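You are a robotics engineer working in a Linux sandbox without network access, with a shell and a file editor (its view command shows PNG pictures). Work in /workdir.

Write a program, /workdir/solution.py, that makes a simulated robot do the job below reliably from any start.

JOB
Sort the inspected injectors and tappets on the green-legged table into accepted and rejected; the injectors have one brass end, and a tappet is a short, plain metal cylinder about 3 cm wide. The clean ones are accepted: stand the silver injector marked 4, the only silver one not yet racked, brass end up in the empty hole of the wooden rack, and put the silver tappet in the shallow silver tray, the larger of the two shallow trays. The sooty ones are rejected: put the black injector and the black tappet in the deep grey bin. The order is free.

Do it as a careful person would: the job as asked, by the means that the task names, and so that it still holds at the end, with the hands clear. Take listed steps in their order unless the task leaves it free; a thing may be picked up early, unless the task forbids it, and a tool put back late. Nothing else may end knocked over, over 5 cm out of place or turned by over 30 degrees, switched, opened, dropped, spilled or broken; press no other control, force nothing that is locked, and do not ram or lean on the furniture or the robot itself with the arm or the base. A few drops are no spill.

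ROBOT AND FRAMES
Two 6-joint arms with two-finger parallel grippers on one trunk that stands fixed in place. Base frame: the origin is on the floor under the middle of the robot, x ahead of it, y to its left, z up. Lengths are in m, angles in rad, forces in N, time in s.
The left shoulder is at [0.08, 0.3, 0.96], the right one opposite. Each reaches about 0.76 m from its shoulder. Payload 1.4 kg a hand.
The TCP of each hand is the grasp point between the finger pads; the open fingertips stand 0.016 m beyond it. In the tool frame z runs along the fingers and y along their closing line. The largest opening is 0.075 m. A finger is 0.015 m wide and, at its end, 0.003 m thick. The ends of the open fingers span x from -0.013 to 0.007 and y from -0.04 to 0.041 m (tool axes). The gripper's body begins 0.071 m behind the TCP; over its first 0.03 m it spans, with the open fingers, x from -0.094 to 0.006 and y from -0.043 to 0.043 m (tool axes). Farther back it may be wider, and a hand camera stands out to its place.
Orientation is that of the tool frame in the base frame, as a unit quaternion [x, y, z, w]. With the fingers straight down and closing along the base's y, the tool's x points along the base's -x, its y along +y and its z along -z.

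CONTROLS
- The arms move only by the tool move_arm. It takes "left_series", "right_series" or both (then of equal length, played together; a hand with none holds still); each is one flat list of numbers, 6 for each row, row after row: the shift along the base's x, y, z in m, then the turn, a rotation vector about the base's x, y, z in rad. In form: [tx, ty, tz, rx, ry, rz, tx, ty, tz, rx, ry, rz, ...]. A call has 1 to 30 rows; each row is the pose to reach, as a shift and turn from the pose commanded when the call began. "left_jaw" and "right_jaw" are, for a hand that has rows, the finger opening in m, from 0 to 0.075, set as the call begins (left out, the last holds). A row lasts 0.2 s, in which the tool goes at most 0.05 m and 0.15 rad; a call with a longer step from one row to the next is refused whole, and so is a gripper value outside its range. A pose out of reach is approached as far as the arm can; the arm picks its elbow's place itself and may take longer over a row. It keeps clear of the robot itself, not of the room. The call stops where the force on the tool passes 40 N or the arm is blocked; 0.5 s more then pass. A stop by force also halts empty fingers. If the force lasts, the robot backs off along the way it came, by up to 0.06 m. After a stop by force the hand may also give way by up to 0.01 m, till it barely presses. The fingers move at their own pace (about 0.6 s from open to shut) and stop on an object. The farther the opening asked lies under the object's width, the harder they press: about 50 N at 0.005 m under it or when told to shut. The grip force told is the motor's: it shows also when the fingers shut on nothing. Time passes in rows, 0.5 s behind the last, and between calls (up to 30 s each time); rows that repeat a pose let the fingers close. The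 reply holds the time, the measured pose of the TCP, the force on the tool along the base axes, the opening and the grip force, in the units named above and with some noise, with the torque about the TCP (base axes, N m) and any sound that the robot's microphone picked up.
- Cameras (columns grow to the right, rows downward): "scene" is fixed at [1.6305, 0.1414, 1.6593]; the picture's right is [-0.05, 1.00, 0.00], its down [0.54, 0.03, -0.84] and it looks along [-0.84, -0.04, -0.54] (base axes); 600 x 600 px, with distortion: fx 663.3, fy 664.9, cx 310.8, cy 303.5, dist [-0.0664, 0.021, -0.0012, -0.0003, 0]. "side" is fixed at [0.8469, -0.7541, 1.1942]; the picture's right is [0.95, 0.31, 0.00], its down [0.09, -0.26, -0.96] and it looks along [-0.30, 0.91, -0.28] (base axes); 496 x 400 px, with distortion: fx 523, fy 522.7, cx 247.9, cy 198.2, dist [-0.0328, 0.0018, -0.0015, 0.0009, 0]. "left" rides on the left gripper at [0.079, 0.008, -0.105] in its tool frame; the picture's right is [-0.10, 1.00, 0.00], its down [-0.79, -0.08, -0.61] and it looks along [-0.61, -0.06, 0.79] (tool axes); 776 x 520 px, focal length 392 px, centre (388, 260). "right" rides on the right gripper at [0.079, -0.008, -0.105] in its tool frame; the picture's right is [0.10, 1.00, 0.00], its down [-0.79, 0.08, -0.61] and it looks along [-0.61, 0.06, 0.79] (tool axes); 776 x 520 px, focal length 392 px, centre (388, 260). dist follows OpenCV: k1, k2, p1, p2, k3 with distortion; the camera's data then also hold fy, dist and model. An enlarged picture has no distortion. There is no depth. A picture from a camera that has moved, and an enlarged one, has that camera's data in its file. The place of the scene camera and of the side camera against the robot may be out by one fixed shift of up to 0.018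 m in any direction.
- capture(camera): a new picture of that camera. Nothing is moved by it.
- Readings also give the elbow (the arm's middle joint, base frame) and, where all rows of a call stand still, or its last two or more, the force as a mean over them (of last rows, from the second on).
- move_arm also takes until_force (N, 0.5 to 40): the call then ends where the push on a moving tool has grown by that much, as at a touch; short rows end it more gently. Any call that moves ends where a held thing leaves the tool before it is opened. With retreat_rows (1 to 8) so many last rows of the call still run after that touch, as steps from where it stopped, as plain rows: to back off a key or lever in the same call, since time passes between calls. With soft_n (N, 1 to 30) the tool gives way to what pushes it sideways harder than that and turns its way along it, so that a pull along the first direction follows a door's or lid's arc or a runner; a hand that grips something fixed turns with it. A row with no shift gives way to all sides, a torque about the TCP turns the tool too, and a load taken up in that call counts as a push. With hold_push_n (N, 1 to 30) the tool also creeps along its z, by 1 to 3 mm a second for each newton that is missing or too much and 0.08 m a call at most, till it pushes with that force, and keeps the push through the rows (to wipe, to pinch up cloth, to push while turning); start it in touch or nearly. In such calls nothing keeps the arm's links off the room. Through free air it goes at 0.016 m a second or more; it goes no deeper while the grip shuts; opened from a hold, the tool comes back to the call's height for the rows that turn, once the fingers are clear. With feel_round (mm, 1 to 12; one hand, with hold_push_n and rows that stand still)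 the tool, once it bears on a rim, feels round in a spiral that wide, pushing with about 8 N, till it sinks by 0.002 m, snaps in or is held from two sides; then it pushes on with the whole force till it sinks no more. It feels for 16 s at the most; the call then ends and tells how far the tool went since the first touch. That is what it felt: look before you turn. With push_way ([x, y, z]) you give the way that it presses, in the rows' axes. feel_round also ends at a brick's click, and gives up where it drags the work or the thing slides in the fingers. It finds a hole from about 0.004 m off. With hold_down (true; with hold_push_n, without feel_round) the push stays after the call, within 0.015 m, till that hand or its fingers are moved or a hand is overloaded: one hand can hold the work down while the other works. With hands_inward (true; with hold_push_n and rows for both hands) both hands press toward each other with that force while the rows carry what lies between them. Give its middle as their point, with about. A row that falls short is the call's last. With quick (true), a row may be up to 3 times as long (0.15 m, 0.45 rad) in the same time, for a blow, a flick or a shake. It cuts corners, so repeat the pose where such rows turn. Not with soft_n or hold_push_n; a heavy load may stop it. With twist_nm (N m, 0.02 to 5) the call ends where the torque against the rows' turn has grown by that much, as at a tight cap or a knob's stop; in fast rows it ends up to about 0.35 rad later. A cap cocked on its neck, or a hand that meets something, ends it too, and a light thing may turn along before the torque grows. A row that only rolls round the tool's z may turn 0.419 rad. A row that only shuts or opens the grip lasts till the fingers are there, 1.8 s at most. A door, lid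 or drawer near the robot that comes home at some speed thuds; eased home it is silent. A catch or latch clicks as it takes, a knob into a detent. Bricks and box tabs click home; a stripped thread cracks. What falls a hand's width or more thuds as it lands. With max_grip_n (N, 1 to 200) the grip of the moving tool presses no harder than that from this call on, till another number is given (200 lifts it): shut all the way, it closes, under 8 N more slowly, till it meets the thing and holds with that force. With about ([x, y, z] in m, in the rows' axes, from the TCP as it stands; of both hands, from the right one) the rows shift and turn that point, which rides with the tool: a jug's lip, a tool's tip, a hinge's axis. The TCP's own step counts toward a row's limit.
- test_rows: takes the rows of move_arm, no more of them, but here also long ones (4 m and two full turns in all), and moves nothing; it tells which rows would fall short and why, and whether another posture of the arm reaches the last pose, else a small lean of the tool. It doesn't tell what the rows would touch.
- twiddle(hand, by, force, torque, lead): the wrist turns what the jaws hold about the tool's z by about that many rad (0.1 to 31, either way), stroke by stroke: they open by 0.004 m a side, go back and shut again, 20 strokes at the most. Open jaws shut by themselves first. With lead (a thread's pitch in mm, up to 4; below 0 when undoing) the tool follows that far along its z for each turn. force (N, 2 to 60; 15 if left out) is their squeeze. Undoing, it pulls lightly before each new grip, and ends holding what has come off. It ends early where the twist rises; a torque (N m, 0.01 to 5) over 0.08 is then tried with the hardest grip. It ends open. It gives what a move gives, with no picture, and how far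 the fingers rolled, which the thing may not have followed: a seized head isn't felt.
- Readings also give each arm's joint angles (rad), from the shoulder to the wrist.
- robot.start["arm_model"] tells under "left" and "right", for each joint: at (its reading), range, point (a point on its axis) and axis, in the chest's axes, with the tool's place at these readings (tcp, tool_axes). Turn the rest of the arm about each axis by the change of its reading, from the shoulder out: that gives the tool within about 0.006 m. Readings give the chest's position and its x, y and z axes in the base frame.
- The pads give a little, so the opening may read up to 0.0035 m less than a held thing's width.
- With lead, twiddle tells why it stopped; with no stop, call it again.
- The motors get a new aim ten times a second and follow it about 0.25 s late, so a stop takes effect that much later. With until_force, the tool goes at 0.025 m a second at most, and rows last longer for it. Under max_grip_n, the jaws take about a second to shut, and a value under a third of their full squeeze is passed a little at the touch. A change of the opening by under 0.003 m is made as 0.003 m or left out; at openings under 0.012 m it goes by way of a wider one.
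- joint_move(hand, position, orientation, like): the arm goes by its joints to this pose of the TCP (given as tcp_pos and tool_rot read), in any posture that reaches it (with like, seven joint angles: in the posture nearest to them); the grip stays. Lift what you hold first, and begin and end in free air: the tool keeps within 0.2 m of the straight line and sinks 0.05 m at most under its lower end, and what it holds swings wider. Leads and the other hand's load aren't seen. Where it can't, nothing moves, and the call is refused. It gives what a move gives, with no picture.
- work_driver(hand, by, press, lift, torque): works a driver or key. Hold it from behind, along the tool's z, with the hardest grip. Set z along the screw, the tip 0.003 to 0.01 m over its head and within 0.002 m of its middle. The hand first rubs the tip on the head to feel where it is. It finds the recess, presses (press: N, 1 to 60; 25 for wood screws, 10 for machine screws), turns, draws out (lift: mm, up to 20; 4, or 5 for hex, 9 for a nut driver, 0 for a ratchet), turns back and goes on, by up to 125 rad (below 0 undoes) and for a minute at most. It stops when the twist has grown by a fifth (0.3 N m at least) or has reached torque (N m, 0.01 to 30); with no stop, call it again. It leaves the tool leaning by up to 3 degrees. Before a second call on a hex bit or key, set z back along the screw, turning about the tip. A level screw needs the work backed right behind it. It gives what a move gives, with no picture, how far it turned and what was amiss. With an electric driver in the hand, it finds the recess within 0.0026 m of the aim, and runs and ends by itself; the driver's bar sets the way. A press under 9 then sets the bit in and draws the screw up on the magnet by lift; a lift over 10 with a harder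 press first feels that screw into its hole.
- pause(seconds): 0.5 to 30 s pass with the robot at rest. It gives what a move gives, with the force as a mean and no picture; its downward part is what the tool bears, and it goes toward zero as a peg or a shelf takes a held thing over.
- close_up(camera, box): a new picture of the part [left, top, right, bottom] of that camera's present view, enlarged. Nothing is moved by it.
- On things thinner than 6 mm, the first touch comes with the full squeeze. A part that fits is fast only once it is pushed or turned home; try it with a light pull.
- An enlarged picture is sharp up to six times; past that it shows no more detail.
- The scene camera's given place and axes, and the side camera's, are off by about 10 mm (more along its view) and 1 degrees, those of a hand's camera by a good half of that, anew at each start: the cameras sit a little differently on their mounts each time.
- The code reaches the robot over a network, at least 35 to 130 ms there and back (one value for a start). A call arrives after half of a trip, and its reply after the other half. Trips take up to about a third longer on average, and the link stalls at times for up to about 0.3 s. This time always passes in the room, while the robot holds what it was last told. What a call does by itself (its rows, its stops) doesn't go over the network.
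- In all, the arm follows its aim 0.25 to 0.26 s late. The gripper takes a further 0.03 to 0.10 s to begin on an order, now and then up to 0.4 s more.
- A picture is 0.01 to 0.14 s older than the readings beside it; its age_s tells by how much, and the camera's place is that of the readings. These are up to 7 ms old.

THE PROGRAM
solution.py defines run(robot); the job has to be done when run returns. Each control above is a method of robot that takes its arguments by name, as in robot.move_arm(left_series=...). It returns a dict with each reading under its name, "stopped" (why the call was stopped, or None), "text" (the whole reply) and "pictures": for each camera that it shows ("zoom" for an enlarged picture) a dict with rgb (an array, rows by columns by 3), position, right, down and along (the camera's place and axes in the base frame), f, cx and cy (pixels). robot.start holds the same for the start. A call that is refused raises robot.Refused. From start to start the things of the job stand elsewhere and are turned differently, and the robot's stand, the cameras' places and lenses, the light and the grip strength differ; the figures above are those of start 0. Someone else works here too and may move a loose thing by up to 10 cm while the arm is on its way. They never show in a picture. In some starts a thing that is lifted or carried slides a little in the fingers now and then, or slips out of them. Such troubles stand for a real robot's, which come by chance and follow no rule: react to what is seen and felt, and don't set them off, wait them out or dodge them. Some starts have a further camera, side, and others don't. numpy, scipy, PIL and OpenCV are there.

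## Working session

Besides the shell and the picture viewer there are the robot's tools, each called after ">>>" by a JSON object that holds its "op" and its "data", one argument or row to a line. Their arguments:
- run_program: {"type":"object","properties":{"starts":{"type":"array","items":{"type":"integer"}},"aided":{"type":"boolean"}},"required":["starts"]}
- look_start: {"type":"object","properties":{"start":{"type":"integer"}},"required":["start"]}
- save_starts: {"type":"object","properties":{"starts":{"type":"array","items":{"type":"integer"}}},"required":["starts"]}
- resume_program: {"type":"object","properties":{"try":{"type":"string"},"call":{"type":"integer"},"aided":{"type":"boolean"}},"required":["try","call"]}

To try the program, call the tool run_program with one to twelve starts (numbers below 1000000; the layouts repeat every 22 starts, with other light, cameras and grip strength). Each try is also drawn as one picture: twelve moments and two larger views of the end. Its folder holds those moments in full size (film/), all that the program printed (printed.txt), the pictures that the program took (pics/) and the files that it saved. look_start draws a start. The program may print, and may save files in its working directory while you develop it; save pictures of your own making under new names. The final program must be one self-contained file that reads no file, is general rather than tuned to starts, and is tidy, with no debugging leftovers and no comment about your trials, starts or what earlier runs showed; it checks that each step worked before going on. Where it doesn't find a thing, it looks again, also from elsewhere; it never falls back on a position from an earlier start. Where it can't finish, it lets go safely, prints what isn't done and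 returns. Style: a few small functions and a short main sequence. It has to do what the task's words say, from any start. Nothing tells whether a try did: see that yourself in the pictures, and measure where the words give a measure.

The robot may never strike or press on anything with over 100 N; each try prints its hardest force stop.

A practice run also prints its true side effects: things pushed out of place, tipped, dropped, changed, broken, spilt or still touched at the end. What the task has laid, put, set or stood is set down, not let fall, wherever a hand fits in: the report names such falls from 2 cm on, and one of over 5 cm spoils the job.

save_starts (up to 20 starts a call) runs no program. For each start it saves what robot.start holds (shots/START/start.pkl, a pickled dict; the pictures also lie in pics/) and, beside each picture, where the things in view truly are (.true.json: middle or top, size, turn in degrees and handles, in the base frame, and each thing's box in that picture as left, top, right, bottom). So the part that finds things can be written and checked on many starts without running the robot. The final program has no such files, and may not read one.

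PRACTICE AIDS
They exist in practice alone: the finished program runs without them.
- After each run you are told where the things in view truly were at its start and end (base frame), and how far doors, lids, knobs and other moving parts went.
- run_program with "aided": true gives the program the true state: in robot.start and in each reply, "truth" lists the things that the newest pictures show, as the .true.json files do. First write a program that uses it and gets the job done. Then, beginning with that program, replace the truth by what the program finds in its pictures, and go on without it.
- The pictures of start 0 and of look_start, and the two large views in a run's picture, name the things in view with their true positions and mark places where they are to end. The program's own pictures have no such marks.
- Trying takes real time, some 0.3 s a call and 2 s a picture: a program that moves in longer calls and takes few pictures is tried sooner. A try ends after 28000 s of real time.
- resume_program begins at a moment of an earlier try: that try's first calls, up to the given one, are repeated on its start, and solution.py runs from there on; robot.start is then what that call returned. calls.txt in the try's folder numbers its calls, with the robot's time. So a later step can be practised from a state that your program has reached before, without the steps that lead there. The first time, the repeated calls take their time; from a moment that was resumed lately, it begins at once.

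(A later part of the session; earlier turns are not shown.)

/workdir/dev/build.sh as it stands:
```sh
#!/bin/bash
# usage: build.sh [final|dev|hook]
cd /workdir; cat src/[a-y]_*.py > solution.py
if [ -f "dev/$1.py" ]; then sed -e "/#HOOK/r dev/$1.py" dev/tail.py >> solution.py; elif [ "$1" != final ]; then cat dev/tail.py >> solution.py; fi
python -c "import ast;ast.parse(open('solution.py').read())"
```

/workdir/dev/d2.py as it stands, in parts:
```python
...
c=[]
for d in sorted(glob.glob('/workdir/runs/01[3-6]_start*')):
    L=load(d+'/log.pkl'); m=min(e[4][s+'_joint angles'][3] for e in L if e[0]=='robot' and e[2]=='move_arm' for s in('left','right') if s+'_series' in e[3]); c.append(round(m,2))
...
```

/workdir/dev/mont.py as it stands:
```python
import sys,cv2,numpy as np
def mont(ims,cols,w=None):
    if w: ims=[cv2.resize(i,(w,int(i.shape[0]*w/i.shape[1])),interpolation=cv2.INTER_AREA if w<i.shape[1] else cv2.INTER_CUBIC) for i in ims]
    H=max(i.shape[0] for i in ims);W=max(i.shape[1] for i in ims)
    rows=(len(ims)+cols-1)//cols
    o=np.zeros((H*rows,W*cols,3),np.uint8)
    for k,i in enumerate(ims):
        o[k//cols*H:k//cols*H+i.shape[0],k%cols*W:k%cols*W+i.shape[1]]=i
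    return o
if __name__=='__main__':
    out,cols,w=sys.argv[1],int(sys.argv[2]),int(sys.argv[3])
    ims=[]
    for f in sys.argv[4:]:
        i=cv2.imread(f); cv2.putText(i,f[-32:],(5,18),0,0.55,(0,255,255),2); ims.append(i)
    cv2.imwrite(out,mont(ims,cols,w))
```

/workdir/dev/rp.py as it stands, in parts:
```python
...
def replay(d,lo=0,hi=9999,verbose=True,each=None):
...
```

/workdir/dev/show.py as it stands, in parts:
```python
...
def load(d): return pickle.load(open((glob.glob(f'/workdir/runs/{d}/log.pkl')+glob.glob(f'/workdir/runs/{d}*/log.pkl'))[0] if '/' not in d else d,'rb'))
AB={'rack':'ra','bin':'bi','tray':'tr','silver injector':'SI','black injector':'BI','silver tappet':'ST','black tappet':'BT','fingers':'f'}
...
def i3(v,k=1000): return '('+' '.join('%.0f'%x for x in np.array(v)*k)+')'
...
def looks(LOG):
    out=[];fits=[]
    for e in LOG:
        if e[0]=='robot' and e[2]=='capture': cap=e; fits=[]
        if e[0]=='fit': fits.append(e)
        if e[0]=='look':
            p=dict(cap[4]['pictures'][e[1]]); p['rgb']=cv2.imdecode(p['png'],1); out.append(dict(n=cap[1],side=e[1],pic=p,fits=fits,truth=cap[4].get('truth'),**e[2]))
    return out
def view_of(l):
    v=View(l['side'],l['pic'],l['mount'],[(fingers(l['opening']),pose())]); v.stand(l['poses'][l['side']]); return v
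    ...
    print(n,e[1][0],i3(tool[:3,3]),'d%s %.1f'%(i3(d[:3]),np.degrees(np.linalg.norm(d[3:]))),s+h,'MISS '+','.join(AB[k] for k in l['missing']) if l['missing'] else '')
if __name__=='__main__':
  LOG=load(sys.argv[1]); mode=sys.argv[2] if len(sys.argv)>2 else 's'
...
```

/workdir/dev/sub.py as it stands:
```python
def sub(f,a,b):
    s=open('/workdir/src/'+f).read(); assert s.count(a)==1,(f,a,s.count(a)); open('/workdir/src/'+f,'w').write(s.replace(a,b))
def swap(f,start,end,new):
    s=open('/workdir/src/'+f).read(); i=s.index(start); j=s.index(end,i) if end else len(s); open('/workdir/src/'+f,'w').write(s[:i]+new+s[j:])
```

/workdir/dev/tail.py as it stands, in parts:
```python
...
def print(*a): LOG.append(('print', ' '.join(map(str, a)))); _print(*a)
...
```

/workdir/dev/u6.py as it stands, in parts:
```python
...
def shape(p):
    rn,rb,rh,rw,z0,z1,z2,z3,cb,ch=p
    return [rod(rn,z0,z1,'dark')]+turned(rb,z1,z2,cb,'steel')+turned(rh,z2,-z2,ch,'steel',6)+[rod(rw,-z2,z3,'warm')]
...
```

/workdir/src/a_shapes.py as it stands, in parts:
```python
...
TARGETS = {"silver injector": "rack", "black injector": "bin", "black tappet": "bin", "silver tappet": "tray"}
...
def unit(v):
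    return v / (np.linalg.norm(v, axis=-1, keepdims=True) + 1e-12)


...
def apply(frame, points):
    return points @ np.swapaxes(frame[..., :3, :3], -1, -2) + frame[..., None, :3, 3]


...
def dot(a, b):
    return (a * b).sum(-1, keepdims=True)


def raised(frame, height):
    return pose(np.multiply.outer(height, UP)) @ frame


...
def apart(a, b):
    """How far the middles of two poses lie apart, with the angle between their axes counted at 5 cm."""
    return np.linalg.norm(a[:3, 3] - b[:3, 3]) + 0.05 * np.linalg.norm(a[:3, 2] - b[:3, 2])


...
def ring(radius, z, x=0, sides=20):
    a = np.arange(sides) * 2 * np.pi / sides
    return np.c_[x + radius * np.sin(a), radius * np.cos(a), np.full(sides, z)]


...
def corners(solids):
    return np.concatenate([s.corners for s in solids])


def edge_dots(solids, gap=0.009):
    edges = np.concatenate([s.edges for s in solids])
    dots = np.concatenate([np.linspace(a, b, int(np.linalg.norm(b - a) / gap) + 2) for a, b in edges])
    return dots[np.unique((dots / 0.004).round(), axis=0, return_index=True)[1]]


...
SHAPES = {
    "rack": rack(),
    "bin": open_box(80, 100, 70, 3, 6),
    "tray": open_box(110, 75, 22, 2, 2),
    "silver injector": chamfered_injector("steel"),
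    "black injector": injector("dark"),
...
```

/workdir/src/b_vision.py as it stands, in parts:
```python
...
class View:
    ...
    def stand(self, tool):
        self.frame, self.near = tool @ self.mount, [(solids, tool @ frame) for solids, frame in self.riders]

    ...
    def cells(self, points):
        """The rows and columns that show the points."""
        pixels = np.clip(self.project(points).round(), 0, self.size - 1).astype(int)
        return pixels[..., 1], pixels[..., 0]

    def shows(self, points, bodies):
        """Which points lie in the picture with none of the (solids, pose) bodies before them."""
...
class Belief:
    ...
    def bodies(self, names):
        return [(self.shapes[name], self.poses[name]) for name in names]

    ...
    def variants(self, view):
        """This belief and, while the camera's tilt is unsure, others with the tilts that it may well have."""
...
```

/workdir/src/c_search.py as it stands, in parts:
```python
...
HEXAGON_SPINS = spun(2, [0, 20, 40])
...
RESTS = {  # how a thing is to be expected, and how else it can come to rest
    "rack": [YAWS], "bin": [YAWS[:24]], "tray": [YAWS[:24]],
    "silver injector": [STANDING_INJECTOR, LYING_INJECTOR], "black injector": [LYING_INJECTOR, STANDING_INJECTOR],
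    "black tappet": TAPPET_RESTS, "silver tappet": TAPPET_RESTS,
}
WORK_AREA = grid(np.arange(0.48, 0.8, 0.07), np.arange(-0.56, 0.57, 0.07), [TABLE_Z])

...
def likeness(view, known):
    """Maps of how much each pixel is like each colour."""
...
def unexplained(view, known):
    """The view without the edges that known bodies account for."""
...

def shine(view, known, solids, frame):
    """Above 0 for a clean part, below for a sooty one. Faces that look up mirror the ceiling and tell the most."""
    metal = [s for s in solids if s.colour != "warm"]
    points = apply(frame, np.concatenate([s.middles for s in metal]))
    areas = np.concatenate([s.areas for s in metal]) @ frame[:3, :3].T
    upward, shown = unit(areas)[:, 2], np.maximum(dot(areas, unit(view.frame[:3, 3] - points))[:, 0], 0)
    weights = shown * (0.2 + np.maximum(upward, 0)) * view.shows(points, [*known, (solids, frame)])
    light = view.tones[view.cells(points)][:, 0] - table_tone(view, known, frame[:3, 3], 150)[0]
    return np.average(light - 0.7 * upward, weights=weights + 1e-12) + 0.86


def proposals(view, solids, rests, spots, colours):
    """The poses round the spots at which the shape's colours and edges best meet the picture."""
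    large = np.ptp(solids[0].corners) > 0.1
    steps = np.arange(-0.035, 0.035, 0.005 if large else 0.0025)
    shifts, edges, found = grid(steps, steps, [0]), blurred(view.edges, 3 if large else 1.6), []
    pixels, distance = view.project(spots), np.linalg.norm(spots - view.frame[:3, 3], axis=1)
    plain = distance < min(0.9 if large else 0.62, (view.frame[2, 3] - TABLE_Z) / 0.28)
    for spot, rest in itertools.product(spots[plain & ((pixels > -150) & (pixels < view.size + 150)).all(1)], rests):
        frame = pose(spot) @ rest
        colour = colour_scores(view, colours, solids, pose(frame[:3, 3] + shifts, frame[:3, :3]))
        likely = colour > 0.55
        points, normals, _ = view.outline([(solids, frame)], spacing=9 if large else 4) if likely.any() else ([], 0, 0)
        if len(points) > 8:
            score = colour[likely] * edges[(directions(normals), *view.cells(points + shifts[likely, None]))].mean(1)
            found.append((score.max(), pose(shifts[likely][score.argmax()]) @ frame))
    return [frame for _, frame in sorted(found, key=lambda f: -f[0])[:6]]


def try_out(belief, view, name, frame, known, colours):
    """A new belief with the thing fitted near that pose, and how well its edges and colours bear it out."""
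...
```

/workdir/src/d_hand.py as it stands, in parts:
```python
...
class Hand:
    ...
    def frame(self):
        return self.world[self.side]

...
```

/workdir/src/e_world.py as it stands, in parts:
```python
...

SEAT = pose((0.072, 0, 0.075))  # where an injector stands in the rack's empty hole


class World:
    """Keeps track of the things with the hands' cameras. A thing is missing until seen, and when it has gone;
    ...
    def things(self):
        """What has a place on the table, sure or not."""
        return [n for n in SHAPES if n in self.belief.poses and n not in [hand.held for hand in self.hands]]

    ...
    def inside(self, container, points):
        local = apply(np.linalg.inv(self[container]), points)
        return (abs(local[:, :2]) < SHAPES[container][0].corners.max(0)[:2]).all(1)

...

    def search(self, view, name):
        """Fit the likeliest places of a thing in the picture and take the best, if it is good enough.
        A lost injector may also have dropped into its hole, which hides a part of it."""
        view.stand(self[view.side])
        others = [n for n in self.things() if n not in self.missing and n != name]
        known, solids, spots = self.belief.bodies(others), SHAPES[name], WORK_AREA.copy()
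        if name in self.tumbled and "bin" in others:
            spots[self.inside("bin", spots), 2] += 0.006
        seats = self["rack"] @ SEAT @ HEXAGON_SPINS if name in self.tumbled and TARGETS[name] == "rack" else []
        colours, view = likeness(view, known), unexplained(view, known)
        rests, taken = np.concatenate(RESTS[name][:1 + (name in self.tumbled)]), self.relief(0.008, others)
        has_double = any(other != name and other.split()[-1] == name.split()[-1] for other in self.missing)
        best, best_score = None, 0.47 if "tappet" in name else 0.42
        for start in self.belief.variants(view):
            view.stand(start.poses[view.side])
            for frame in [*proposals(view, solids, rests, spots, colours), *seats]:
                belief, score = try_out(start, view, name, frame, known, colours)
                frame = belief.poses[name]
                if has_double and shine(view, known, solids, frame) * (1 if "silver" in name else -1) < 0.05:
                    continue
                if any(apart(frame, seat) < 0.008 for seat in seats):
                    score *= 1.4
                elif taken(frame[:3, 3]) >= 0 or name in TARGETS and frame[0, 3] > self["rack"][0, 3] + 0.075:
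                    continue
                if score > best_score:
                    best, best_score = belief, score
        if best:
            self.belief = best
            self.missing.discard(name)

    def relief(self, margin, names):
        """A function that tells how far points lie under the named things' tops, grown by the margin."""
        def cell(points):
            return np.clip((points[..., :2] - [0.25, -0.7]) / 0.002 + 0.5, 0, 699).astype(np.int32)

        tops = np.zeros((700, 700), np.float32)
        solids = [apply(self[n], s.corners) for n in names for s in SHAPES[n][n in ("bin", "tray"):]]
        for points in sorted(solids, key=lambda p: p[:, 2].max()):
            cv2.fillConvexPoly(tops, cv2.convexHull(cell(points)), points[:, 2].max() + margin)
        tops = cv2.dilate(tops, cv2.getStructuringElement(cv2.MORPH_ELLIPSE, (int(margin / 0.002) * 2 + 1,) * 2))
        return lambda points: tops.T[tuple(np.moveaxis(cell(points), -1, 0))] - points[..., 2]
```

View /workdir/runs/024_start217/film.png

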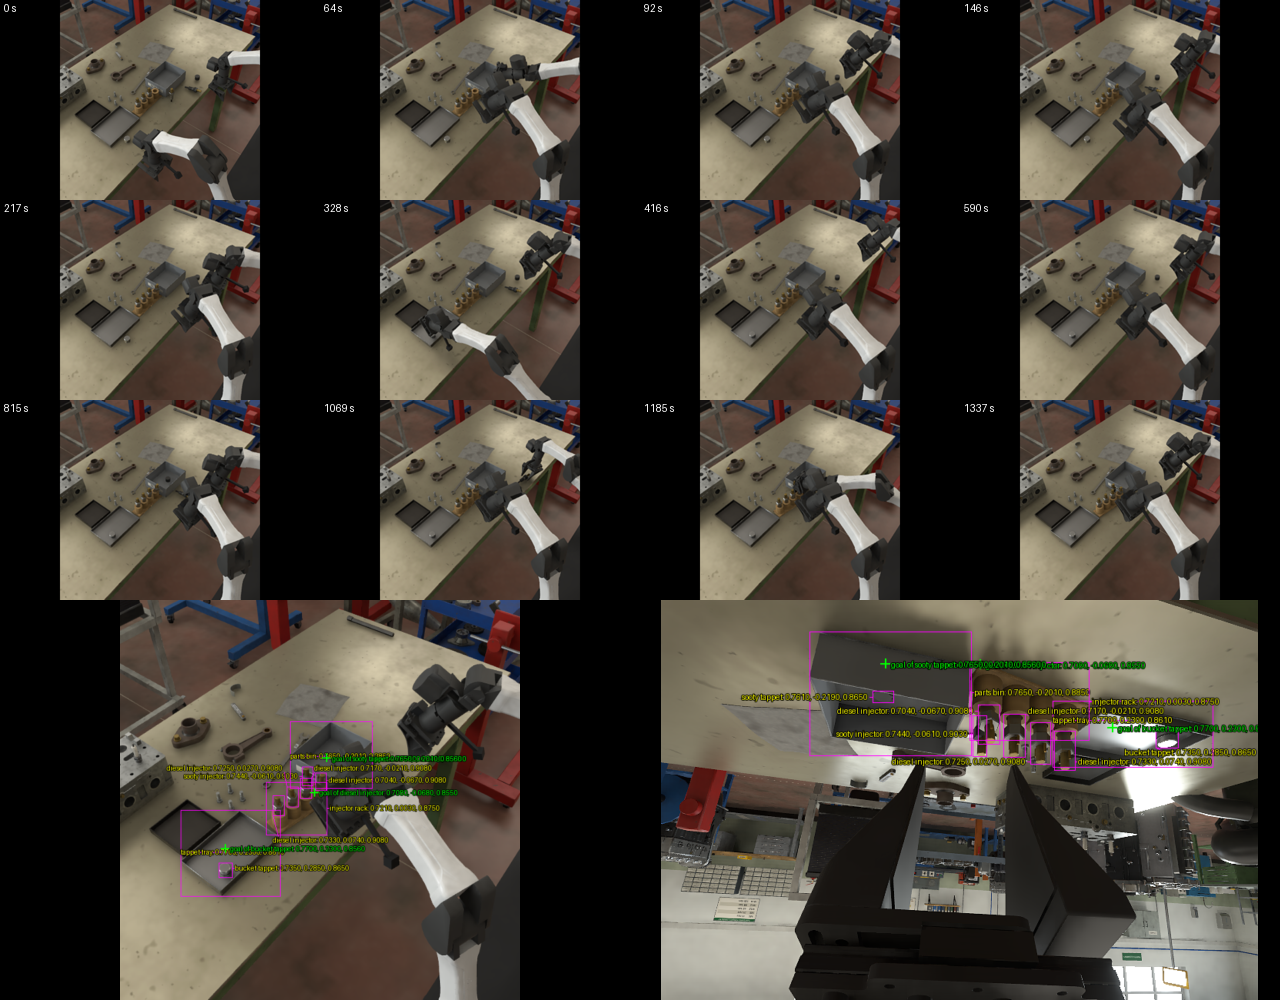

